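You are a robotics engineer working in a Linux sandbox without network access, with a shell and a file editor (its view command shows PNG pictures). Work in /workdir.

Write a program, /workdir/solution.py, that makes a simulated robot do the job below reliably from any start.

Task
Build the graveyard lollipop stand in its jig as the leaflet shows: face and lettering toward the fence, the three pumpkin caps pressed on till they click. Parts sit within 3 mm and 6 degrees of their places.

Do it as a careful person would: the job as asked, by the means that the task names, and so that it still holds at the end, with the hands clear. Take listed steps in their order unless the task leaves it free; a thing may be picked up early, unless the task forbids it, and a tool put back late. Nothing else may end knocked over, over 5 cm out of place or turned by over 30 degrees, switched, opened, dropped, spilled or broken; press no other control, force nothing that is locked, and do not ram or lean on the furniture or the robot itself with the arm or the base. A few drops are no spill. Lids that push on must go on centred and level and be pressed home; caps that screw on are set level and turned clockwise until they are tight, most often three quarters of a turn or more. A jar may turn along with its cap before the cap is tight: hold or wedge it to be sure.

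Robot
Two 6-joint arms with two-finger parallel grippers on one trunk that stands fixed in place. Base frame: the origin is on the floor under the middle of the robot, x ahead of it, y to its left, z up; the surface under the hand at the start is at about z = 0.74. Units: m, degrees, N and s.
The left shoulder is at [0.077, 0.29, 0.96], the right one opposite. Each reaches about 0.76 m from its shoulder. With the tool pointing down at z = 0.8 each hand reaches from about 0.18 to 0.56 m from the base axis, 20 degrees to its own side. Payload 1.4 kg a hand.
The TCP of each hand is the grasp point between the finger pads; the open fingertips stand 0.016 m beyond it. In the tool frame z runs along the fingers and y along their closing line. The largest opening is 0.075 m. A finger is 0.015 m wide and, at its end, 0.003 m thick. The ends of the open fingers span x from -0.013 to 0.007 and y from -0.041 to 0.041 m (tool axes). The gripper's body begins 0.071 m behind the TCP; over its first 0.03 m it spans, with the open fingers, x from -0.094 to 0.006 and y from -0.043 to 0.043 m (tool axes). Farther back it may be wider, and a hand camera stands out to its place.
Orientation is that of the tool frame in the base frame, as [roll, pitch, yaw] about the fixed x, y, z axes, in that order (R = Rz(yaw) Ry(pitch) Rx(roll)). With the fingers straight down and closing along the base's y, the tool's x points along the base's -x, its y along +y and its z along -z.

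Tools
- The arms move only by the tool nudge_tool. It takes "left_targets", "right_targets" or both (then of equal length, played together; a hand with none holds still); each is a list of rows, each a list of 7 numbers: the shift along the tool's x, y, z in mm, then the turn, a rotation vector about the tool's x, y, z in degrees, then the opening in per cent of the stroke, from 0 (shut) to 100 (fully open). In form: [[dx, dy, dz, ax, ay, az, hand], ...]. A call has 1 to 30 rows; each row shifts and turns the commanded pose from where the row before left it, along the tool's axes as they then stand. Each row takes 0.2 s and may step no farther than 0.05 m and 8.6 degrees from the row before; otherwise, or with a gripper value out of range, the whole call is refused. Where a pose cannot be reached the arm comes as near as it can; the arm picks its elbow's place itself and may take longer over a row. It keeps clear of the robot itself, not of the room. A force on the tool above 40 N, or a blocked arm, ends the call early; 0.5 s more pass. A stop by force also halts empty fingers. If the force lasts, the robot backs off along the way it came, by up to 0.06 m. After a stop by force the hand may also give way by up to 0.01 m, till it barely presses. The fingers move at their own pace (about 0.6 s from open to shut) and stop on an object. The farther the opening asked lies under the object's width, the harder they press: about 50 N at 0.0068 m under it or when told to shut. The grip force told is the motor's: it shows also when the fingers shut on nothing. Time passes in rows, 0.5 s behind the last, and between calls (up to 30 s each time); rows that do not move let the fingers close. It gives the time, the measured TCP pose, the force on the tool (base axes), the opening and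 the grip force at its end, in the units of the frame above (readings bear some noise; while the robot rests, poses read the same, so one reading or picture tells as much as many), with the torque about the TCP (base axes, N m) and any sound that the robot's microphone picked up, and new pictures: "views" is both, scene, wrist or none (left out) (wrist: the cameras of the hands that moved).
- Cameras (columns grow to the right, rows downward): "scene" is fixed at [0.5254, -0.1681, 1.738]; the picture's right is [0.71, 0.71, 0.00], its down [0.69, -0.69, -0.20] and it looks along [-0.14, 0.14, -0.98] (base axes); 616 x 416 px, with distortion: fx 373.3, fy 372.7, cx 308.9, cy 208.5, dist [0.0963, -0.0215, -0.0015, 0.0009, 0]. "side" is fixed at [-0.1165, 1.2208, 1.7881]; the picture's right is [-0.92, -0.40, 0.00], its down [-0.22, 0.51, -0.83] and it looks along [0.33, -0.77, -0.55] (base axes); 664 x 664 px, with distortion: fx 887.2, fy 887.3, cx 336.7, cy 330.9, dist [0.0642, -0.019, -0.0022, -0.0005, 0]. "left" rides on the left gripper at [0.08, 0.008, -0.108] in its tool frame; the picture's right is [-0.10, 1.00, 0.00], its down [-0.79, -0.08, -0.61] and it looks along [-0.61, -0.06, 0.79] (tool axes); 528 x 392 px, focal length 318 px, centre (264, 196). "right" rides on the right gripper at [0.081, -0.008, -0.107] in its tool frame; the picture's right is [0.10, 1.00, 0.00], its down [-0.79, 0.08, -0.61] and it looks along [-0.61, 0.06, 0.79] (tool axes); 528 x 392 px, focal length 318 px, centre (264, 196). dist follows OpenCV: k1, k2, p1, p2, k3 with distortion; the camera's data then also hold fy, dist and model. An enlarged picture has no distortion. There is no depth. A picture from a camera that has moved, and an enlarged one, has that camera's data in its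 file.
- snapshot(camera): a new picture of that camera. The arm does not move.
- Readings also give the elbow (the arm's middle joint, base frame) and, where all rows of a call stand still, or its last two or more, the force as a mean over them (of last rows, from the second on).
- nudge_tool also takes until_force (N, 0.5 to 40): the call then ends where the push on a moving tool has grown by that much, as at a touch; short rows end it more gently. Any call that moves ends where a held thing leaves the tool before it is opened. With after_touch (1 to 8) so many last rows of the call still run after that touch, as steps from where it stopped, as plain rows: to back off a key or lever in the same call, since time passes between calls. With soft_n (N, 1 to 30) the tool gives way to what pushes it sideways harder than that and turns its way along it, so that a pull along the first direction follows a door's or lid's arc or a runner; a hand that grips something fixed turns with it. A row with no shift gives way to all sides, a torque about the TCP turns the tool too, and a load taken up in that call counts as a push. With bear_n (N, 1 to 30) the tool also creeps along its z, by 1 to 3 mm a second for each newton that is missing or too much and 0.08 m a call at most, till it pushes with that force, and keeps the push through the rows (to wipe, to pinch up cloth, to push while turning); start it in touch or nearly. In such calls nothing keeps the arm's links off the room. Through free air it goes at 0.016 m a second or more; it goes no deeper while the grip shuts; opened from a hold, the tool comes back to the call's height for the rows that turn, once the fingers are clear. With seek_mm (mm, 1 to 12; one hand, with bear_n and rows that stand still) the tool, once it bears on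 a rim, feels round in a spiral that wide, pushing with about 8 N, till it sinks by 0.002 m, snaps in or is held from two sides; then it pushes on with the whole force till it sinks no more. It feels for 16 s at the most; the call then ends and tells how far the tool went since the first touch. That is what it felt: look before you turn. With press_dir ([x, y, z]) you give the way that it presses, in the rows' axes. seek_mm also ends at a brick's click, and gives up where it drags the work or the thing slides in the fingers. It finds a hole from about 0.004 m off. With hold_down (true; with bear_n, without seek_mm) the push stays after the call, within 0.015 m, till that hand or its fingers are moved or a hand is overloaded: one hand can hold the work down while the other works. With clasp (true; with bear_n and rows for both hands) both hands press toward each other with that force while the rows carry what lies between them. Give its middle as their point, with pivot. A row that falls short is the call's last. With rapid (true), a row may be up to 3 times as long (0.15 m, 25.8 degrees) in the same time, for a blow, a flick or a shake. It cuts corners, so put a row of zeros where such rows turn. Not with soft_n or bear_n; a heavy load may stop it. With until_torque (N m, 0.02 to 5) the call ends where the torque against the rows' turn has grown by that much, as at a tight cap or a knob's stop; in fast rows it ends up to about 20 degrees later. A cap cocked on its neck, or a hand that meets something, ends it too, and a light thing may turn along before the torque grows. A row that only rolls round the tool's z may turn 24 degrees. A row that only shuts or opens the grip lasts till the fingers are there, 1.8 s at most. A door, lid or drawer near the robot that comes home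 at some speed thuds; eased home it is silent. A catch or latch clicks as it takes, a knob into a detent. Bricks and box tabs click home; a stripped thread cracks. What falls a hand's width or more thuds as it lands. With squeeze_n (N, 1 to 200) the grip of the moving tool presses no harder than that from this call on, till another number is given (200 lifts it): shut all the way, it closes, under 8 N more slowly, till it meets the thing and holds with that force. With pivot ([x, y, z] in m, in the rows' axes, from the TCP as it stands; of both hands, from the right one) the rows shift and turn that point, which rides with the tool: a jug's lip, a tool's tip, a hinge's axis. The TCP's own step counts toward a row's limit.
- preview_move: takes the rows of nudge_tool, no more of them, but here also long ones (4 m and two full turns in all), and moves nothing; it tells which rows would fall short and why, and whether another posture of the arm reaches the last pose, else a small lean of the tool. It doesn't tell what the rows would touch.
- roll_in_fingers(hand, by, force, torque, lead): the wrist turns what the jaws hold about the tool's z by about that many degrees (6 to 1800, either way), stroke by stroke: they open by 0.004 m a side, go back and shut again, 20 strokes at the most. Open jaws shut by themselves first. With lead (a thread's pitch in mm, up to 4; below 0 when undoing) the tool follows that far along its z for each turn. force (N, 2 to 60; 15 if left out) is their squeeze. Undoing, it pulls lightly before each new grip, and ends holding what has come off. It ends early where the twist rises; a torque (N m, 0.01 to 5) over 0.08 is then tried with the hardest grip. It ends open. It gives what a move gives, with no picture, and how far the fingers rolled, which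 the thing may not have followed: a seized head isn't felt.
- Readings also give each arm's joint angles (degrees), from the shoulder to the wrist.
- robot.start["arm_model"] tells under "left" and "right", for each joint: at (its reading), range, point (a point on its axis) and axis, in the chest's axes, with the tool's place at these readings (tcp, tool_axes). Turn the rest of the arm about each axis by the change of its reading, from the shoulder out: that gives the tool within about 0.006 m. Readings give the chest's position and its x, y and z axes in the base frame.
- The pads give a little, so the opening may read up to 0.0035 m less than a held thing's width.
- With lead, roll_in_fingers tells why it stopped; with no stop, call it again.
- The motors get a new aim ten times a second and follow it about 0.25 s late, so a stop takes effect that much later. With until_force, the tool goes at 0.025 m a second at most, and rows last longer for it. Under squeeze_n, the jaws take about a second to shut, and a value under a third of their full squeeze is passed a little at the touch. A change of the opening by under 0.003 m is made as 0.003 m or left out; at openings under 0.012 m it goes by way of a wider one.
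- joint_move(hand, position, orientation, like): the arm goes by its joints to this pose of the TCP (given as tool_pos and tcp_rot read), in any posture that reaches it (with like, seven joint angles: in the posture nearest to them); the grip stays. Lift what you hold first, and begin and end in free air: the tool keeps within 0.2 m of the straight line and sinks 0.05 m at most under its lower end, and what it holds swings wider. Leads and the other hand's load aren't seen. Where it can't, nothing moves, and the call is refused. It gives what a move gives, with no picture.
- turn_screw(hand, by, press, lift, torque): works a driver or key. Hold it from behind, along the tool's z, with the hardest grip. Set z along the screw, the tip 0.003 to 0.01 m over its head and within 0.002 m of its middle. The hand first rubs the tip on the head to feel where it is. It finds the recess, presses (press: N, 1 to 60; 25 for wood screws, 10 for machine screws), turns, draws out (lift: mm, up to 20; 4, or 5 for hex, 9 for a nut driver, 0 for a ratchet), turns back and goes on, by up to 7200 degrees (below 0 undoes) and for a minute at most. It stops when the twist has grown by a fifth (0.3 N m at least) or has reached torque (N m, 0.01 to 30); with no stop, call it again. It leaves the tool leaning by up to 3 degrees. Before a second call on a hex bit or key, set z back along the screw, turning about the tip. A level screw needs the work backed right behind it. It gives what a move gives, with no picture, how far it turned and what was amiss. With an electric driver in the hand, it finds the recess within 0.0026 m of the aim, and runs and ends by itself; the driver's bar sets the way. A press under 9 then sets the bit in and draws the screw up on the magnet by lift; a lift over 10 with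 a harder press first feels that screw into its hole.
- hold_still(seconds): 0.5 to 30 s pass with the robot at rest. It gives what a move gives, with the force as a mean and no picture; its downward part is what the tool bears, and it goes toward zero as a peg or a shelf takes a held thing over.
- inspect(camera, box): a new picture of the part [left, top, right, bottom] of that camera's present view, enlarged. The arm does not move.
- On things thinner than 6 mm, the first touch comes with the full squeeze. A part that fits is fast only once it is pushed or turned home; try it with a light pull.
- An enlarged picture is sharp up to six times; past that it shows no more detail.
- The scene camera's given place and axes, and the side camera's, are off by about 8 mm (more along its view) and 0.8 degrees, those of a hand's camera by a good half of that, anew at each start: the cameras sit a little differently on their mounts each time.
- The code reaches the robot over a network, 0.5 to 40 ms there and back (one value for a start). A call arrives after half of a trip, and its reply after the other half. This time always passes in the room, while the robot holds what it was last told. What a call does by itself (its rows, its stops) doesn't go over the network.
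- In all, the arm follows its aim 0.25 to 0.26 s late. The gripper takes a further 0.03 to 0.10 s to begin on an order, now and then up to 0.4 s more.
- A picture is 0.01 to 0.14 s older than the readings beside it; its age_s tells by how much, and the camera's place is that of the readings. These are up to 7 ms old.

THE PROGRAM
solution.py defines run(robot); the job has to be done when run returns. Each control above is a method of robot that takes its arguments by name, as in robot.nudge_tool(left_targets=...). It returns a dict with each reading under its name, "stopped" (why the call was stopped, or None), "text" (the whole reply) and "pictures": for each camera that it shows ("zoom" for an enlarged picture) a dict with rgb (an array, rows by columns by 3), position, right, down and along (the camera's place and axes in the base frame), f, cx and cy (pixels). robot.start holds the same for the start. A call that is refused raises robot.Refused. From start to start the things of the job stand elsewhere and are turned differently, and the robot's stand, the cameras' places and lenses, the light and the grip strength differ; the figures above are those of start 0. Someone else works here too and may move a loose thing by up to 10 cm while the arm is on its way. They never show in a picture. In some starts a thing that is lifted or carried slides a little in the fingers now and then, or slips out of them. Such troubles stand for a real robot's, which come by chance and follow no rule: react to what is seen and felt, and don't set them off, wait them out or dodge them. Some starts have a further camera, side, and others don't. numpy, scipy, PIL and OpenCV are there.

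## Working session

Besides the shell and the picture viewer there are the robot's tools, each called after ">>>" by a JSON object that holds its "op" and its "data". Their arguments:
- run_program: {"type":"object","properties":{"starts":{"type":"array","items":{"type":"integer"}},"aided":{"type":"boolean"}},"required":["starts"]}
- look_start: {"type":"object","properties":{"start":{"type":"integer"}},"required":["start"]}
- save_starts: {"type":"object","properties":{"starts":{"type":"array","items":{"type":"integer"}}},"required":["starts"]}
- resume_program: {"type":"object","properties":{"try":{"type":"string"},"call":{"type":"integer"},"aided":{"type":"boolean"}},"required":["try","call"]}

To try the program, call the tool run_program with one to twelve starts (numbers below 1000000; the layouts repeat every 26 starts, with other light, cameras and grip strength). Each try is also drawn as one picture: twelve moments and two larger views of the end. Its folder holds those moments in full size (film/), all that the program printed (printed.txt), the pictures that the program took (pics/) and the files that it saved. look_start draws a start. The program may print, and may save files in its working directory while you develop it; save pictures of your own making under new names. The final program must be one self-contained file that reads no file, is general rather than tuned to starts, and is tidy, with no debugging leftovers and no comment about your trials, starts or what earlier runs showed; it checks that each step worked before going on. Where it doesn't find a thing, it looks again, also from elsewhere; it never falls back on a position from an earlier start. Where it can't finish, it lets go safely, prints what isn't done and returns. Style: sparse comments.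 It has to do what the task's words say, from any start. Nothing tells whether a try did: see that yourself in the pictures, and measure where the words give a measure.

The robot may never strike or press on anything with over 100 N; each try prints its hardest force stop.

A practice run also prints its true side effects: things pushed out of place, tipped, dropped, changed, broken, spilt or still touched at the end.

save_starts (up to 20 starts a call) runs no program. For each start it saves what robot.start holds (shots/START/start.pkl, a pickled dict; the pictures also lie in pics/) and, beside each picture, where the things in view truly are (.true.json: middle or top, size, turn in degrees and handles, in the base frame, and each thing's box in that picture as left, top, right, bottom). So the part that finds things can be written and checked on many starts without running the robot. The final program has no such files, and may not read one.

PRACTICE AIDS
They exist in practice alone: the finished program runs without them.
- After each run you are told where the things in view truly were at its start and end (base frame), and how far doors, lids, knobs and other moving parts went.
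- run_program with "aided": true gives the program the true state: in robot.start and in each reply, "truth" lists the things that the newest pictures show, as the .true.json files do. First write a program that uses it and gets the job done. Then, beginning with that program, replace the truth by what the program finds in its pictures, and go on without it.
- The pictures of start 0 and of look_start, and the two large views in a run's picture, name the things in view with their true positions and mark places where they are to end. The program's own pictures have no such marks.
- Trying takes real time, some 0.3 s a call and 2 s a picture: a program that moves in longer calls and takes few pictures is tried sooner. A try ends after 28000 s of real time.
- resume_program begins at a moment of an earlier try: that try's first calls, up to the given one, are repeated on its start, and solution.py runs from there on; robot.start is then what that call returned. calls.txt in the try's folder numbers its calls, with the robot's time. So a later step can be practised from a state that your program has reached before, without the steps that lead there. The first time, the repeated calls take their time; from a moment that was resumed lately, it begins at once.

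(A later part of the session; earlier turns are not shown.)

```bash
cd /workdir && cat src/70_plan.py
```

```text
# ------------------------------------------------------------------- grips

APPROACH, LIFT, HOVER = 0.045, 0.022, 0.004
PICK_PLAY, RELEASE_PLAY = 0.014, 0.008
HANDS_APART = 0.003
ROUND = np.arange(0, 360, 15)


def flat(edges, faces):
    """Pinches across a flat part's edges (z, width, cost) and on its faces (y, z, cost)."""
    return ([((0, 0, z), rz(90), width, cost) for z, width, cost in edges]
            + [((0, side * y, z), rz(0), 9, cost) for y, z, cost in faces for side in {1, 1 - 2 * bool(y)}])


# Per kind: pinches (middle, frame whose x is the closing line, width, cost) and the turns that leave it the same.
PINCHES = {
    'pegged': (flat([(120, 58, 0.8), (121, 22, 0.6), (28, 27, 0.2)], [(24, 108, 0.6), (33, 72, 0.6), (0, 35, 0)]), (0, 180)),
    'forked': (flat([(120, 58, 0.8), (120, 18, 0.6), (73, 25, 0.6)], [(24, 108, 0.3), (33, 72, 0.3), (0, 125, 0.3), (9, 25, 0.3)]), (0, 180)),
    'ghost': (flat([(67, 36, 0.2), (71, 36, 0.3), (15, 43, 0.3)], [(0, 75, 0.1), (11, 15, 0.1)])
              + [((0, 0, 71), rx(-skew) @ rz(90 - skew), 37, 0.3 + skew / 40) for skew in (4, 8, 12)], (0,)),
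    'round': (flat([(24, 44, 0), (33, 44, 0.2)], [(0, 48, 0.1), (12, 25, 0.1)]), (0,)),
    'pointed': (flat([(25, 44, 0), (35, 44, 0.2)], [(0, 52, 0.1), (12, 25, 0.1)]), (0,)),
    'cross': (flat([(64, 16, 0.3), (49, 44, 0.1), (26, 16, 0)], [(0, 62, 0.1), (14, 49, 0.1)]), (0,)),
    'post': ([((0, 0, 12), rz(0), 15, 0), ((0, 0, 17), rz(0), 15, 0.1), ((0, 0, 33), rz(0), 8, 0.5), ((0, 0, -8), rz(0), 9.6, 0.7)], ROUND),
    'rail': ([((0, y, 4.5), rz(0), 20, abs(y) / 80) for y in (-75, -50, -25, 0, 25, 50, 75)], (0, 180)),
    'cap': ([((0, 0, 9), rz(0), 24, 0), ((0, 0, 12), rz(0), 24, 0.2)], ROUND),
}
for colour in STICK_HOLES:
    PINCHES[colour] = ([((0, 0, 90), ry(lean), 26, 0.3 + lean / 100) for lean in (0, 25, 50)]
                       + [((0, 0, z), rz(0), 4, 0.9 - z / 100) for z in (15, 30, 45, 57)], ROUND)

# Round parts may also be pinched askew: stretch of the axis, width, and whether the part then swings into line.
STRETCHES = {'post': [(5, 18, 15, True), (28, 37, 8, True)], 'cap': [(8, 11, 24, True)],
             **{colour: [(6, 66, 4, True), (89.5, 89.5, 26, False)] for colour in STICK_HOLES}}


class Grip:
    """A hand's hold on a part: the tool's pose in the part's frame, and how much wider the fingers come."""

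    def __init__(self, arm, pose, width, play=PICK_PLAY, settled=None):
        self.arm, self.pose, self.width, self.play = arm, pose, width, play
        self.settled = pose if settled is None else settled


@functools.lru_cache(None)
def pinches_for(kind):
    """Tool poses in the part's frame (by pinch and turn), widths and costs."""
    pinches, turns = PINCHES[kind]
    flip, about, depth = grid((0, 180) if len(turns) < 3 else (0,), np.arange(0, 360, 10), (2.0, 7.0, 11.0, 13.0))
    poses = np.concatenate([frame(None, np.array(middle) * MM) @ axes @ rx(about) @ rz(flip - 90) @ shift(z=-depth * MM)
                            for middle, axes, _, _ in pinches])
    widths = np.repeat([pinch[2] * MM for pinch in pinches], len(depth))
    costs = np.concatenate([pinch[3] + 0.008 * (depth - 2) ** 2 + 0.6 * (depth > 12) for pinch in pinches])
    part = [Thing(kind, np.eye(4))]
    good = gap_to_things(hand_at(poses, widths), HAND[:, 3], part) > -0.8 * MM
    for back in (0, 0.012, 0.025, APPROACH):
        good &= gap_to_things(hand_at(poses @ shift(z=-back), widths + RELEASE_PLAY), HAND[:, 3], part) > 2.5 * MM
    return rz(turns) @ poses[good, None], widths[good], costs[good]


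def crowding(gap, least):
    return np.where(gap > least, 2.0 * np.exp(-np.abs(gap - least) / (4 * MM)), np.inf)


def reach_costs(arm, tools, widths, things, rise, play, least=2.5 * MM):
    """Cost of each tool pose, with the way in along the fingers and the way up."""
    size = tools.shape[:-2]
    tools, widths = tools.reshape(-1, 4, 4), np.broadcast_to(widths, size).ravel()
    alive = np.arange(len(tools))
    strain, gap = np.zeros(len(tools)), np.full(len(tools), FAR)
    stations = [(0, 0, play), (0, APPROACH, play), (0, 0.015, play), (0, 0.03, play)]
    stations += [(h, 0, 0) for h in np.linspace(rise, 0, int(rise / 0.02) + 1, endpoint=False)]
    postures = []
    for up, back, _ in stations:
        q = np.full((len(tools), 6), np.nan)
        q[alive] = arm.inverse(shift(z=up) @ tools[alive] @ shift(z=-back))
        strain[alive] = np.maximum(strain[alive], arm.strain(q[alive]))
        alive = alive[np.isfinite(strain[alive])]
        postures.append(q)
    for q, (_, _, extra) in zip(postures, stations):
        X = arm_at(arm, q[alive], np.minimum(widths[alive] + extra, WIDE))
        gap[alive] = np.minimum(gap[alive], gap_to_room(X, RADII, things))
        alive = alive[gap[alive] > least]
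    return (strain + crowding(gap, least)).reshape(size)


def pick_costs(arm, kind, pose, things, lift=LIFT, among=slice(None)):
    """Cost, by pinch and turn, of taking a part that lies at the pose."""
    poses, widths, costs = (values[among] for values in pinches_for(kind))
    return reach_costs(arm, pose @ poses, widths[:, None], things, lift, PICK_PLAY) + costs[:, None]


def held_costs(arm, poses, things, rise):
    """Cost of putting the held part at each of the poses."""
    return reach_costs(arm, poses @ inv(arm.grip), arm.span, things, rise, RELEASE_PLAY, -1.5 * MM)


def easiest_grip(rig, part, things):
    """The cost and grip of the easiest way to take a part, whatever is to come after."""
    poses, widths, _ = pinches_for(part.kind)
    costs = np.array([pick_costs(arm, part.kind, part.pose, things) for arm in rig.arms])
    hand, k, turn = np.unravel_index(costs.argmin(), costs.shape)
    return costs.min(), Grip(rig.arms[hand], poses[k, turn], widths[k])


def stretched_grip(rig, part):
    """The best of all pinches, however skew or tight, on a round part that is hard to get at; or None."""
    things, least, best = rig.loose(part), 14.0, None
    for arm, (first, last, width, swings) in itertools.product(rig.arms, STRETCHES.get(part.kind, ())):
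        toward = part.pose[:3, 3] - mount(arm.hand)
        bearing = np.arctan2(toward[1], toward[0]) / DEG
        # Yaw, tilt and roll; then, in mm, the spot on the axis, where it lies between the pads, and the play.
        low = np.array([bearing - 60, 0, -130, first, -2, -3, 4, 6])
        high = np.array([bearing + 60, 80, 130, last, 3.5, 3, 13.5, 30])
        x = RNG.uniform(low, high, (20000, 8))
        for spread in (0.08, 0.06, 0.04, 0.03, 0.02, 0.015, 0.01, 0.01, 0.005, 0):
            tools = tool_pose(*x[:, :3].T)
            tools[:, :3, 3] = apply(part.pose, x[:, 3:4] * MM * UP)
            tools = tools @ shift(*-x[:, 4:7].T * MM)
            skew = np.abs(90 - angle(tools[:, :3, 1], part.pose[:3, 2]))
            q = arm.inverse(np.array([tools, tools @ shift(z=-0.012), tools @ shift(z=-0.035), shift(z=LIFT) @ tools]))
            cost = arm.strain(q).max(0) + swings * (skew / 25) ** 2 + np.exp((x[:, 6] - 13) / 2) + np.exp(x[:, 4] - 4)
            keep = np.flatnonzero(cost < 7)[:1500]
            if not len(keep):
                break
            X = arm_at(arm, q[:, keep], (width + x[keep, 7]) * MM)
            room = np.min([gap_to_room(each, RADII, things) for each in X], 0)
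            own = np.min([gap_to_things(each, RADII, [part]) for each in X[:3]], 0)
            cost = cost[keep] + 2 * np.exp(1.3 - room / (1.5 * MM)) + 2 * np.exp(1.7 - own / (1.2 * MM))
            order = keep[np.argsort(cost)[:25]]
            k = order[0]
            if cost.min() < least:
                R = frame((inv(tools[k]) @ part.pose)[:3, :3])
                R = swing(R[:3, 2], R[:3, 2] * (1, 1 - swings, 1)) @ R
                held = shift(x[k, 4] * MM, 0, x[k, 6] * MM) @ R @ shift(z=-x[k, 3] * MM)
                least, best = cost.min(), Grip(arm, inv(part.pose) @ tools[k], width * MM, x[k, 7] * MM, inv(held))
            x = np.repeat(x[order], 20, 0)
            x = np.clip(x + RNG.normal(0, spread, x.shape) * (high - low), low, high)
    return best


def hands_gap(old, new):
    """Gap between the hands as one takes over from the other."""
    back = shift(z=-np.array([0, 0.012, 0.025, APPROACH]))
    r = HAND[:, 3]
    return min(gap_to_spheres(hand_at(new.pose @ back, min(new.width + new.play, WIDE)), r, hand_at(old.pose, old.width), r).min(),
               gap_to_spheres(hand_at(old.pose @ back, old.width + RELEASE_PLAY), r, hand_at(new.pose, new.width), r).min())


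class Planner:
    """Chooses how a part gets from where it is to a step's place: by one hand, or passed between them."""

    PASSING = 2.0

    def __init__(self, rig, part, step):
        self.rig, self.part = rig, part
        self.rise = step.rise + 2 * HOVER
        self.turns = rz(PINCHES[part.kind][1])
        self.target = step.goal(rig.base.pose)
        self.poses, self.widths, self.costs = pinches_for(part.kind)
        self.things = rig.loose(part)
        self.placing = {arm: (reach_costs(arm, self.target @ self.poses, self.widths[:, None], self.things, self.rise, RELEASE_PLAY)
                              .min(1) + 2 * self.costs + self.softness(self.poses[:, 0])) for arm in rig.arms}
        self.easy = {arm: self.easy_poses(arm) for arm in rig.arms}

    def softness(self, poses):
        """Cost of a leaning hand, which gives way, where the part has to be pressed on."""
        return (self.part.kind == 'cap') * (angle(poses[..., :3, 2], -UP) / 28) ** 2

    def direct(self, arm):
        """Cost of placing the part as it is held, and the part's best turn for it."""
        costs = held_costs(arm, self.target @ self.turns, self.things, self.rise)
        return costs.min() + self.softness(inv(arm.grip)), self.turns[costs.argmin()]

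    def easy_poses(self, arm, count=6000):
        """Easy tool poses between the arms."""
        tools = tool_pose(SIDE[arm.hand] * RNG.uniform(-20, 130, count), RNG.uniform(-10, 110, count), RNG.uniform(-180, 180, count))
        tools[:, :3, 3] = RNG.uniform((0.28, -0.12, 0.88), (0.5, 0.12, 1.02), (count, 3))
        return tools[arm.strain(arm.inverse(tools)) < 0.3]

    def meeting(self, old, new):
        """Cost of passing the part from one grip to another, and the giver's tool pose for it."""
        gap = hands_gap(old, new)
        if gap < HANDS_APART:
            return np.inf, None
        giver, taker = old.arm, new.arm
        gives = self.easy[giver]
        takes = gives @ inv(old.pose) @ new.pose
        cost = taker.strain(taker.inverse(takes)) + 3 * (gives[:, 2, 3] - 0.88)
        for k in np.argsort(cost)[:8]:
            if cost[k] > 1.5:
                break
            back = shift(z=-np.array([0, APPROACH]))
            qg, qt = giver.inverse(gives[k] @ back), taker.inverse(takes[k] @ back)
            strain = giver.strain(qg).max() + taker.strain(qt).max()
            if strain < 1.5:
                G, T = arm_at(giver, qg, old.width), arm_at(taker, qt, WIDE)
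                skin = apply(gives[k] @ inv(old.pose), SKINS[self.part.kind])[None]
                limbs = slice(len(HAND), None)
                room = min(gap_to_room(np.vstack([G, T]), RADII, self.things).min(),
                           gap_to_room(skin, np.zeros(skin.shape[1]), self.things)[0],
                           gap_to_spheres(G[:, limbs], RADII[limbs], T[0], RADII).min(),
                           gap_to_spheres(T[:, limbs], RADII[limbs], G[0], RADII).min())
                if room > 0.02:
                    return self.PASSING + strain + 1.5 * np.exp(-(gap - HANDS_APART) / (6 * MM)), gives[k]
        return np.inf, None

    def passes(self, old, costs, bound, most=3, patience=150):
        """The best ways to pass the part into a grip of the other hand: (cost, grip, giver's pose)."""
        facing = self.poses[..., :3, 2] @ old.pose[:3, 2]
        spacing = norm(self.poses[..., :3, 3] - old.pose[:3, 3], axis=-1)
        guess = costs[:, None] + 0.7 * (facing + 0.4) ** 2 + np.exp(-spacing / 0.03) + RNG.uniform(0, 0.5, facing.shape)
        found = []
        for flat_index in np.argsort(guess, axis=None)[:patience]:
            k, turn = np.unravel_index(flat_index, guess.shape)
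            if not costs[k] + self.PASSING < bound:
                continue
            new = Grip(self.rig.other(old.arm), self.poses[k, turn], self.widths[k])
            cost, pose = self.meeting(old, new)
            if np.isfinite(cost):
                found.append((cost + costs[k], new, pose))
                if len(found) == most:
                    break
        return sorted(found, key=lambda way: way[0])

    def onward(self, grip, bound=np.inf, twice=True):
        """The cheapest pass on the way from a grip to the place, or None."""
        ways = self.passes(grip, self.placing[self.rig.other(grip.arm)], bound)
        bound = min([bound] + [way[0] for way in ways])
        rest = self.placing[grip.arm].min() + self.PASSING
        if twice and rest + self.PASSING < bound:
            for cost, middle, pose in self.passes(grip, self.costs, bound - rest, 6, 300):
                then = self.passes(middle, self.placing[grip.arm], bound - cost, 2, 80)
                if then:
                    ways.append((cost + then[0][0], middle, pose))
        return min(ways, key=lambda way: way[0], default=None)

    def pick(self, lift=LIFT, spurned=(), passing=True):
        """The cost and the first grip of the best way; the grip is None if there is no way."""
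        least, best, starts = np.inf, None, []
        for arm in self.rig.arms:
            costs = pick_costs(arm, self.part.kind, self.part.pose, self.things, lift)
            for failed in spurned:
                costs += 1.5 * (failed.arm is arm) * (angle(self.poses[..., :3, 2], failed.pose[:3, 2]) < 15)
            for k in np.flatnonzero(np.isfinite(costs.min(1))):
                cost, grip = costs[k].min(), Grip(arm, self.poses[k, costs[k].argmin()], self.widths[k])
                starts.append((cost, grip))
                if cost + self.placing[arm][k] < least:
                    least, best = cost + self.placing[arm][k], grip
        starts.sort(key=lambda start: start[0])
        for twice in (False, True) if passing else ():
            tried = []
            for cost, grip in starts:
                if len(tried) > (3 if twice else 10) or cost + self.PASSING > least:
                    break
                if not any(old.arm is grip.arm and norm(twist(inv(old.pose) @ grip.pose) * (20, 20, 20, 1, 1, 1)) < 0.45
                           for old in tried):
                    tried.append(grip)
                    way = self.onward(grip, least - cost, twice)
                    if way and cost + way[0] < least:
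                        least, best = cost + way[0], grip
        return least, best

    def free_spots(self, count=4):
        """Roomy spots on the bench before the base."""
        x, y = grid(np.arange(-0.29, -0.14, 0.015), np.arange(-0.2, 0.33, 0.015))
        X = apply(self.rig.base.pose, np.c_[x, y, 0 * x]) * (1, 1, 0) + TABLE_Z * UP
        X = X[X[:, 0] > 0.24]
        size = self.part.shape.radius
        cost = 2 * norm(X[:, :2] - (0.33, 0), axis=1)
        for margin in (0.0, 0.025, 0.05):
            cost += 2 * (1 - gap_to_things(X[:, None], np.array([size + margin]), self.things) / FAR)
        spots = []
        for k in np.argsort(cost):
            if cost[k] < cost.min() + 2.5 and all(norm(X[k] - spot) > 0.05 for spot in spots):
                spots.append(X[k])
        return spots[:count]

    def ways_to_rest(self, arm, rests):
        """Cost, pose and height of release for the held part at the free spots, turned as in the rests."""
        options = []
        for spot, turn in itertools.product(self.free_spots(), rests):
            rest = rested(self.part.kind, turn)
            rest = shift(*-apply(rest, self.part.shape.middle)[:2]) @ rest
            yaws = np.arange(0, 360, 20) if turn is not UPRIGHT or len(self.turns) < 3 else np.zeros(1)
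            for drop in (0.0,) if turn is UPRIGHT else (0.0, 0.012, 0.03):
                poses = (frame(None, spot + drop * UP) @ rz(yaws) @ rest)[:, None] @ self.turns
                costs = held_costs(arm, poses, self.things, LIFT) + 80 * drop + 2 * (turn is not rests[0])
                options += [(row.min(), each[row.argmin()], drop) for row, each in zip(costs, poses) if np.isfinite(row.min())]
        return options

    def resting_place(self, arm):
        """Where to let go of the held part so that it can be taken up well from there; or None."""
        kind = self.part.kind
        options = self.ways_to_rest(arm, [turn for turn in LOOKS[kind][2] if turn is not UPRIGHT or kind not in RACK_PLACES])
        for lean in (70, 50, 25):
            options = options or self.ways_to_rest(arm, ry([lean, -lean, 180 - lean, lean - 180]))
        least, best = np.inf, None
        for cost, pose, drop in sorted(options, key=lambda option: option[0])[:30]:
            then = 6.0
            for hand, placing in self.placing.items():
                among = np.argsort(placing)[:np.isfinite(placing).sum()]
                among = among[::len(among) // 70 + 1]
                then = min(then, (pick_costs(hand, kind, shift(z=-drop) @ pose, self.things, among=among).min(1) + placing[among])
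                           .min(initial=np.inf))
            if cost + then < least:
                least, best = cost + then, pose
        return best
```

```bash
cd /workdir && cat src/80_job.py
```

```text
# ---------------------------------------------------------------- handling

SQUEEZE = 40
LETTERING = {'round': (26, 50), 'pointed': (26, 50), 'cross': (43, 55), 'ghost': (55, 81)}


def surround(part, pad=0.012):
    return apply(part.pose, box_points(part.shape.low - pad, part.shape.high + pad))


def skin_of(part):
    return apply(part.pose, SKINS[part.kind][::4])


def faces_back(part, views, blockers):
    """Whether the views show the part's lettering, or its blank side, the other way round than its pose has it."""
    y, z = np.meshgrid(np.arange(-15, 15, 0.5), np.arange(*LETTERING[part.kind], 0.5))
    most, wrong = 900 if part.racked else 400, False
    for view in views:
        origin = view.eye.pose[:3, 3]
        side = np.sign(apply(inv(part.pose), origin)[0])
        X = apply(part.pose, np.stack([4.5 * side + 0 * y, y, z], -1) * MM)
        uv = view.project(X)
        area = cv2.contourArea(uv[[0, 0, -1, -1], [0, -1, -1, 0]].astype(np.float32))
        covered = hidden(origin, X[::4, ::4].reshape(-1, 3), [*blockers, *view.eye.blockers]).mean()
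        if area > most and view.shows(uv).all() and covered < 0.05:
            strokes = cv2.morphologyEx(sample(view.logs, uv).mean(2), cv2.MORPH_BLACKHAT, np.ones((17, 17), np.uint8))
            darkness = np.percentile(strokes, 92)
            most, wrong = area, darkness < 0.16 if side < 0 else darkness > 0.25
            print('      strokes', part.kind, side, round(area), np.percentile(strokes, 92))  # dev
    return wrong


class Hands:
    """Looking at parts, and taking, passing, setting down and inserting them."""

    def __init__(self, rig, survey):
        self.rig, self.survey = rig, survey

    # Seeing

    def views_of(self, arm, X):
        """The hand camera's picture, and an enlarged one of the points X."""
        view = self.rig.look(arm)
        close = self.rig.enlarge(arm.hand, view, X)
        return [view, close] if close else [view]

    def base_views(self, arm, X):
        """Views whose camera pose is corrected by what they show of the base."""
        rig, views = self.rig, self.views_of(arm, X)
        sight(views[0].eye, rig.base.shape, rig.base.pose, views, rig.blockers(rig.base))
        return views

    def vantage(self, arm, X, distances, unlike=(), but=(), elevation=45, keep_off=()):
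        """A posture whose camera sees the points X well, from another side than the directions unlike."""
        rig, other, middle = self.rig, self.rig.other(arm), X.mean(0)
        q = np.vstack([rig.vantages(arm, middle, span, count, (-25, 75))
                       for span, count in ((distances, 2500), ((distances[1], 0.5), 800))])
        lenses = (arm.forward(q) @ arm.lens)[:, :3, 3]
        rays = unit(lenses - middle)
        cost = (arm.strain(q) + ((angle(rays, UP) - 90 + elevation) / 30) ** 2 + 7 * norm(lenses - middle, axis=1)
                + 0.7 * norm((q - arm.q) * LEVER, axis=1))
        for ray in unlike:
            cost += 3 * (rays @ unit(ray)) ** 4
        free = []
        for batch in np.array_split(np.argsort(cost), len(q) // 200 + 1):
            batch = batch[rig.clearance(arm, q[batch], WIDE, apart=0.015) > 0.015]
            for posture in keep_off:
                batch = batch[gap_to_spheres(*arm.spheres(q[batch], WIDE), *other.spheres(posture)) > 0.02]
            free += list(batch)
            if len(free) > 100:
                break
        if not free:
            raise Trouble('no place to look from')
        spheres = arm_at(other, keep_off[0] if len(keep_off) else other.q, other.width)
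        blockers = rig.blockers(*but)
        return q[min(free[:150], key=lambda k: cost[k] + 6 * (shaded(lenses[k], X, spheres, RADII)
                                                             | hidden(lenses[k], X, blockers)).mean())]

    def watch(self, arm, *where, **how):
        self.rig.set_opening(arm, WIDE)
        self.rig.move(arm, self.vantage(arm, *where, **how))

    def nearer_arm(self, point):
        return min(self.rig.arms, key=lambda arm: norm(point - mount(arm.hand)))

    def fit(self, part, guess, views, least=0.5):
        """Sets a resting part's pose from the views if they show it."""
        fit = Fit(part.shape, guess, views, self.rig.blockers(part))
        if fit.support < least or fit.points < 25:
            return None
        part.put(fit.pose)
        return fit

    def expect(self, part, guess, views, least=0.5):
        if not self.fit(part, guess, views, least):
            part.lost = True
            raise Trouble(f'the {part.kind} is not where it was')

    def resting(self, part, mm, turn):
        return Guess(part.pose, (mm, mm, 2.0), (2, 2, turn), frame(None, apply(part.pose, part.shape.middle)))

    def seated(self, part):
        return Guess(part.pose, (1, 1, 1), (3, 3, 1.5), part.pose)

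    def examine(self, part, in_place=False):
        """Looks at a resting part from two sides and settles how it lies. Returns the views."""
        rig, kind, skin = self.rig, part.kind, skin_of(part)
        arm, at = self.nearer_arm(skin.mean(0)), apply(part.pose, anchor(kind))
        views, rays, poses, blockers = [], [], [part.pose], rig.blockers(part)
        for elevation in (58, 40):
            self.watch(arm, skin, (0.2, 0.3), rays, [part], elevation)
            views += self.views_of(arm, surround(part, 0.02))
            rays.append(views[-1].eye.pose[:3, 3] - skin.mean(0))
        if not (part.racked or in_place):
            x, y = grid(*[np.arange(-0.02, 0.0201, 0.002)] * 2)
            supports = self.survey.supports()
            spots = at + np.c_[x, y, 0 * x]
            spots[:, 2] = part.pose[2, 3] if kind == 'rail' and not part.handled else ground_level(spots, supports)
            found = likely_poses(part, views[0], spots, blockers, LOOKS[kind][2], count=4)
            poses += [draped(kind, pose, supports) for pose in found]
        fit = best_fit(part, poses, views, blockers, (4, 4, 2), (4, 4, 4))
        if not fit:
            part.lost = True
            self.survey.phantoms.append((kind, at))
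            raise Trouble(f'the {kind} is not where it seemed to be')
        part.put(fit.pose)
        if kind in LETTERING and faces_back(part, views, blockers):
            part.put(part.pose @ rz(180))
        return views

    def find_held(self, arm, views):
        """Measures how the part sits in the fingers, where it may have slid."""
        self.check_hold(arm)
        part, pose, best = arm.held, arm.held.pose, None
        for mm, degrees, particles in ((1.5, 2.5, 1500), (5, 8, 1500), (10, 20, 3000), (12, 45, 8000)):
            guess = Guess(pose, (mm, 1.5, mm), (2 + degrees / 4, degrees, 2 + degrees / 4), arm.pose)
            blockers = self.rig.blockers(part)
            fit = Fit(part.shape, guess, views, blockers, search(part.shape, guess, views, blockers, particles))
            if fit.points >= 25 and fit.support > (best.support + 0.04 if best else 0.45):
                best = fit
            if best and best.support > 0.76 - degrees / 100:
                break
        if not best:
            raise Trouble(f'the {part.kind} is not to be made out in the hand')
        part.pose, arm.grip = best.pose, inv(arm.pose) @ best.pose

    def check_hold(self, arm):
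        if arm.width < max(min(0.4 * arm.span, arm.span - 0.0035), 0.0008):
            part, arm.held = arm.held, None
            part.lost = True
            raise Trouble(f'the {part.kind} has slipped out')

    # Taking and letting go

    def pick(self, part, grip, views, lift=LIFT):
        """Takes a part that has been examined in the views."""
        close = self.stand_off(part, grip)
        self.expect(part, self.resting(part, 3, 2), close, 0.4)
        self.expect(part, self.resting(part, 2, 2), views + close)
        self.take(part, grip)
        if lift:
            self.rig.line(grip.arm, shift(z=lift) @ grip.arm.pose, 0.005)
            self.check_hold(grip.arm)

    def stand_off(self, part, grip):
        """Brings the hand before its grip and returns its views, which set the frame for closing in."""
        rig, arm = self.rig, grip.arm
        q = arm.inverse(part.pose @ grip.pose @ shift(z=-APPROACH))
        if not np.isfinite(q).all():
            raise Trouble(f'the {part.kind} is out of reach')
        roomy = rig.clearance(arm, q[None], WIDE, apart=0 if rig.other(arm).held else -1)[0] > 0.008
        rig.set_opening(arm, WIDE if roomy else grip.width + grip.play)
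        rig.move(arm, q)
        views = self.views_of(arm, surround(part, 0.006))
        views[0].eye.guess = Guess(views[0].eye.pose)
        return views

    def take(self, part, grip):
        rig, arm, tool = self.rig, grip.arm, part.pose @ grip.pose
        rig.set_opening(arm, grip.width + grip.play)
        rig.settle(arm, tool @ shift(z=-APPROACH), 3 * MM, 1)
        rig.settle(arm, tool @ shift(z=-0.02), 1.0 * MM, 2)
        rig.settle(arm, tool, 0.8 * MM, 2, fade=1.2)
        off = twist(inv(tool) @ arm.pose) * (1, 0, 1, 0, 1, 0)
        rig.set_opening(arm, 0, squeeze_n=SQUEEZE)
        rig.wait()
        self.trace('shut', off[:3], arm.pose, tool, arm)
        askew = grip.settled is not grip.pose
        if not max(grip.width - 0.0045, 0.001) < arm.width < grip.width + (0.009 if askew else 0.003):
            self.let_go(arm, grip.width + grip.play)
            raise Trouble(f'no proper hold of the {part.kind}')
        giver = rig.other(arm)
        arm.held, arm.grip, arm.span = part, inv(grip.settled @ motion(off)), grip.width
        part.racked, part.handled = False, True
        if giver.held:
            giver.held = None
            self.let_go(giver, giver.span + RELEASE_PLAY)
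        part.put(arm.pose @ arm.grip)

    def let_go(self, arm, opening, loaded=True):
        """Takes the load off the fingers, opens them and draws back along them."""
        rig = self.rig
        if loaded:
            rig.line(arm, arm.pose)
        tool, arm.held = arm.pose, None
        rig.set_opening(arm, opening + 0.002)
        rig.settle(arm, tool, 1.5 * MM, 1, fade=1.0)
        rig.line(arm, tool @ shift(z=-APPROACH), 0.006)

    def show(self, arm, pose):
        """Holds the part before the other hand's camera and measures the grip. Returns the views."""
        part, watcher = arm.held, self.rig.other(arm)
        self.rig.move(arm, arm.inverse(pose))
        self.check_hold(arm)
        skin = skin_of(part)
        self.watch(watcher, skin, (0.18, 0.26), [(arm.pose @ arm.lens)[:3, 3] - skin.mean(0)], [part], 35)
        views = self.views_of(arm, surround(part)) + self.views_of(watcher, surround(part))
        self.find_held(arm, views)
        return views

    def present(self, arm, planner):
        """Shows the part in an easy pose that is near the hand's own."""
        poses = planner.easy[arm]
        poses = poses[np.argsort(norm(twist(inv(arm.pose) @ poses) * (3, 3, 3, 1, 1, 1), axis=1))[:40]]
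        room = self.rig.clearance(arm, arm.inverse(poses), apart=-1)
        self.show(arm, poses[np.minimum(room, 0.02).argmax()])

    def hand_over(self, grip, pose):
        """Passes the part into the grip, unless it has slid too far for that. Returns the arm that holds it."""
        giver = self.rig.other(grip.arm)
        part, before = giver.held, giver.grip
        views = self.show(giver, pose)
        if hands_gap(giver.hold(), grip) < 0 or norm(twist(inv(before) @ giver.grip)[3:]) > 8 * DEG:
            return giver
        before = giver.grip
        close = self.stand_off(part, grip)
        self.find_held(giver, close)
        if norm(twist(inv(before) @ giver.grip) * (1, 1, 1, 0.04, 0.04, 0.04)) > 0.006:
            return giver
        self.find_held(giver, views + close)
        self.take(part, grip)
        return grip.arm

    def set_down(self, arm, planner):
        """Puts the held part on a free piece of the bench."""
        rig, part = self.rig, arm.held
        pose = planner.resting_place(arm)
        if pose is None:
            raise Trouble(f'nowhere to put the {part.kind} down')
        tool = pose @ inv(arm.grip)
        rig.move(arm, arm.inverse(shift(z=LIFT) @ tool))
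        self.check_hold(arm)
        rig.settle(arm, shift(z=0.004) @ tool)
        rig.line(arm, shift(z=-0.003) @ tool, 0.0015, fade=0.6)
        self.trace('down', 0, part.pose, pose, arm)
        self.let_go(arm, arm.span + RELEASE_PLAY)
        part.put(shift(z=TABLE_Z - apply(pose, np.vstack(part.shape.corners))[:, 2].min()) @ pose)

    # Inserting

    def mouth(self, step, goal):
        """Points round the spot where the part enters."""
        shape = SHAPES[step.kind]
        half = np.array([0.008, 0.112 if step.kind == 'rail' else min(shape.high[1], 0.016)])
        z = step.rise + shape.low[2]
        return apply(goal, box_points((*-half, z + 0.001), (*half, z + 0.02)))

    def stereo(self, step, X):
        """Both hands' views of the points X, tied to the base and to the parts that the step builds on."""
        views = [view for arm in self.rig.arms for view in self.base_views(arm, X)]
        for under in step.on:
            fit = self.fit(under.part, self.seated(under.part), views)
            if fit and len(step.on) == 1:
                for eye, pose in fit.eyes.items():
                    eye.guess = Guess(pose, 0.3, 0.03)
        return views

    def attend(self, arm, step, goal):
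        """Sets the other hand to watch the spot where the held part enters, out of this arm's way."""
        tools = goal @ shift(z=np.array([step.rise + HOVER, step.rise / 2, 0])) @ inv(arm.grip)
        keep_off = arm.inverse(np.concatenate([tools, tools[-1:] @ shift(z=-APPROACH)]))
        if np.isnan(keep_off[:3]).any():
            raise Trouble(f'the place of the {step.kind} is out of reach')
        X, skin = self.mouth(step, goal), SKINS[step.kind]
        foot = apply(goal @ shift(z=step.rise + HOVER), skin[skin[:, 2] < skin[:, 2].min() + 0.016][::3])
        if step.kind in STICK_HOLES:
            foot = np.vstack([foot, apply(goal, skin[skin[:, 2] > anchor(step.kind)[2]][::6])])
        unlike = (tools[0] @ arm.lens)[:3, 3] - X.mean(0)
        self.watch(self.rig.other(arm), np.vstack([X, foot]), (0.18, 0.32), [unlike], [arm.held], 40,
                   keep_off[np.isfinite(keep_off).all(1)])

    def insert(self, arm, step, turn):
        """Lines the held part up over its place and lowers it; tells whether it went home."""
        rig, part = self.rig, arm.held

        def goal():
            return step.goal(rig.base.pose) @ turn

        def tool(height):
            return goal() @ shift(z=height) @ inv(arm.grip)

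        q = arm.inverse(np.array([tool(step.rise + height) for height in (0.016, 0.008)]))
        if np.isnan(q).any(1).all():
            raise Trouble(f'the place of the {part.kind} is out of reach')
        rig.move(arm, q[np.isnan(q).any(1).argmin()])
        self.check_hold(arm)
        self.attend(arm, step, goal())
        X = self.mouth(step, goal())
        tip = np.array([0, 0, part.shape.low[2]])
        for radius in (1.5, 2.5, 3.5, 4.5):
            for _ in range(5):
                before = arm.grip
                self.find_held(arm, self.stereo(step, X))
                slid = norm(twist(inv(before) @ arm.grip) * (1, 1, 1, 0.04, 0.04, 0.04)) > 0.003
                if slid and np.isinf(held_costs(arm, goal()[None], rig.loose(), step.rise + HOVER)[0]):
                    return False
                off = apply(inv(goal()) @ part.pose, tip) - tip
                self.trace('hover', off, part.pose, goal(), arm)
                if norm(off[:2]) < 1.4 * MM and off[2] < step.rise + 2 * HOVER:
                    break
                rig.settle(arm, tool(step.rise + HOVER), 0.4 * MM)
            if self.lower(arm, step, goal(), radius * MM):
                return True
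            rig.line(arm, tool(step.rise + HOVER), 0.004)
            rig.settle(arm, tool(step.rise + HOVER))
        raise Trouble(f'the {part.kind} does not go in')

    def trace(self, *what):
        pass

    def lower(self, arm, step, goal, radius):
        """Lowers the held part along the goal's axis, circling where it catches; tells whether it is down."""
        rig, part = self.rig, arm.held

        def height():
            return (inv(goal) @ part.pose)[2, 3]

        def tool(level):
            return goal @ shift(z=level) @ inv(arm.grip)

        catches = 0
        rig.clicked = False
        while catches < 3:
            before = height()
            level = max(before - 0.009, -0.005)
            rig.line(arm, tool(level), 0.0015, fade=0.4)
            self.trace('lower', level, part.pose, goal, arm)
            if height() < (0.005 if step.kind == 'cap' else 0.0015):
                break
            if height() > before - 0.002:
                caught = height()
                self.circle(arm, tool(caught), radius, 0.007 + 0.003 * catches)
                self.trace('circle', caught, part.pose, goal, arm)
                catches += 1 if height() < caught - 0.002 else 2
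        if step.kind == 'cap' and height() < step.rise - 0.002:
            self.press_home(arm, step)
            return True
        if height() > 0.004:
            return False
        self.push(arm, 4)
        self.trace('pushed', 0, part.pose, goal, arm)
        return height() < 0.003

    def circle(self, arm, tool, radius, sink):
        """A spiral out and back about the tool pose, under a downward push that is spent after sinking so far."""
        t = np.linspace(0, 1, 56)
        r, a = radius * np.interp(t, (0, 0.8, 1), (0.2, 1, 0)), t * 14 * np.pi
        path = arm.inverse(shift(r * np.cos(a), r * np.sin(a)) @ tool)
        if np.isnan(path).any():
            raise Trouble('out of reach')
        lean = arm.lean(-UP, apply(arm.held.pose, (0, 0, arm.held.shape.low[2])))
        lean *= sink / (arm.pose[2, 3] - arm.forward(arm.q + lean)[2, 3])
        self.rig.follow(arm, path + lean * np.interp(t, (0, 0.05, 0.9, 1), (0.3, 1, 1, 0.3))[:, None], 1.0, 0.4)

    def push(self, arm, force):
        """Pushes the held part straight down and eases off again."""
        q = arm.q
        lean = arm.lean(-force * UP, arm.held.pose[:3, 3])
        rows = int(force / 3) + 2
        with contextlib.suppress(Trouble):
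            self.rig.follow(arm, q + lean * np.linspace(0, 1, rows + 1)[1:, None], 0.7, 0.4)
        self.trace('push', force, arm.pose, arm.pose, arm)
        self.rig.follow(arm, np.linspace(arm.commanded, q, rows // 2 + 2)[1:], 0.7, 0.8)

    def press_home(self, arm, step):
        for force in (10, 17, 23, 29, 34):
            if not self.rig.clicked:
                self.push(arm, force)
        step.clicked |= self.rig.clicked

    def plumb(self, arm, step):
        """Stands a lollipop upright in its hole, where it has play, and eases the grip."""
        rig, part, ball = self.rig, arm.held, anchor(step.kind)
        for _ in range(4):
            self.find_held(arm, self.stereo(step, surround(part, 0.004)))
            top = apply(part.pose, ball)
            off = (top - apply(step.goal(rig.base.pose), ball)) * (1, 1, 0)
            self.trace('plumb', off, part.pose, step.goal(rig.base.pose), arm)
            if norm(off) < 0.6 * MM:
                break
            rig.line(arm, shift(*(top - off)) @ swing(part.pose[:3, 2], UP) @ shift(*-top) @ arm.pose, 0.001)
        rig.line(arm, arm.pose)
        rig.send(arm, np.array([arm.aim] * 4), squeeze_n=3)
```

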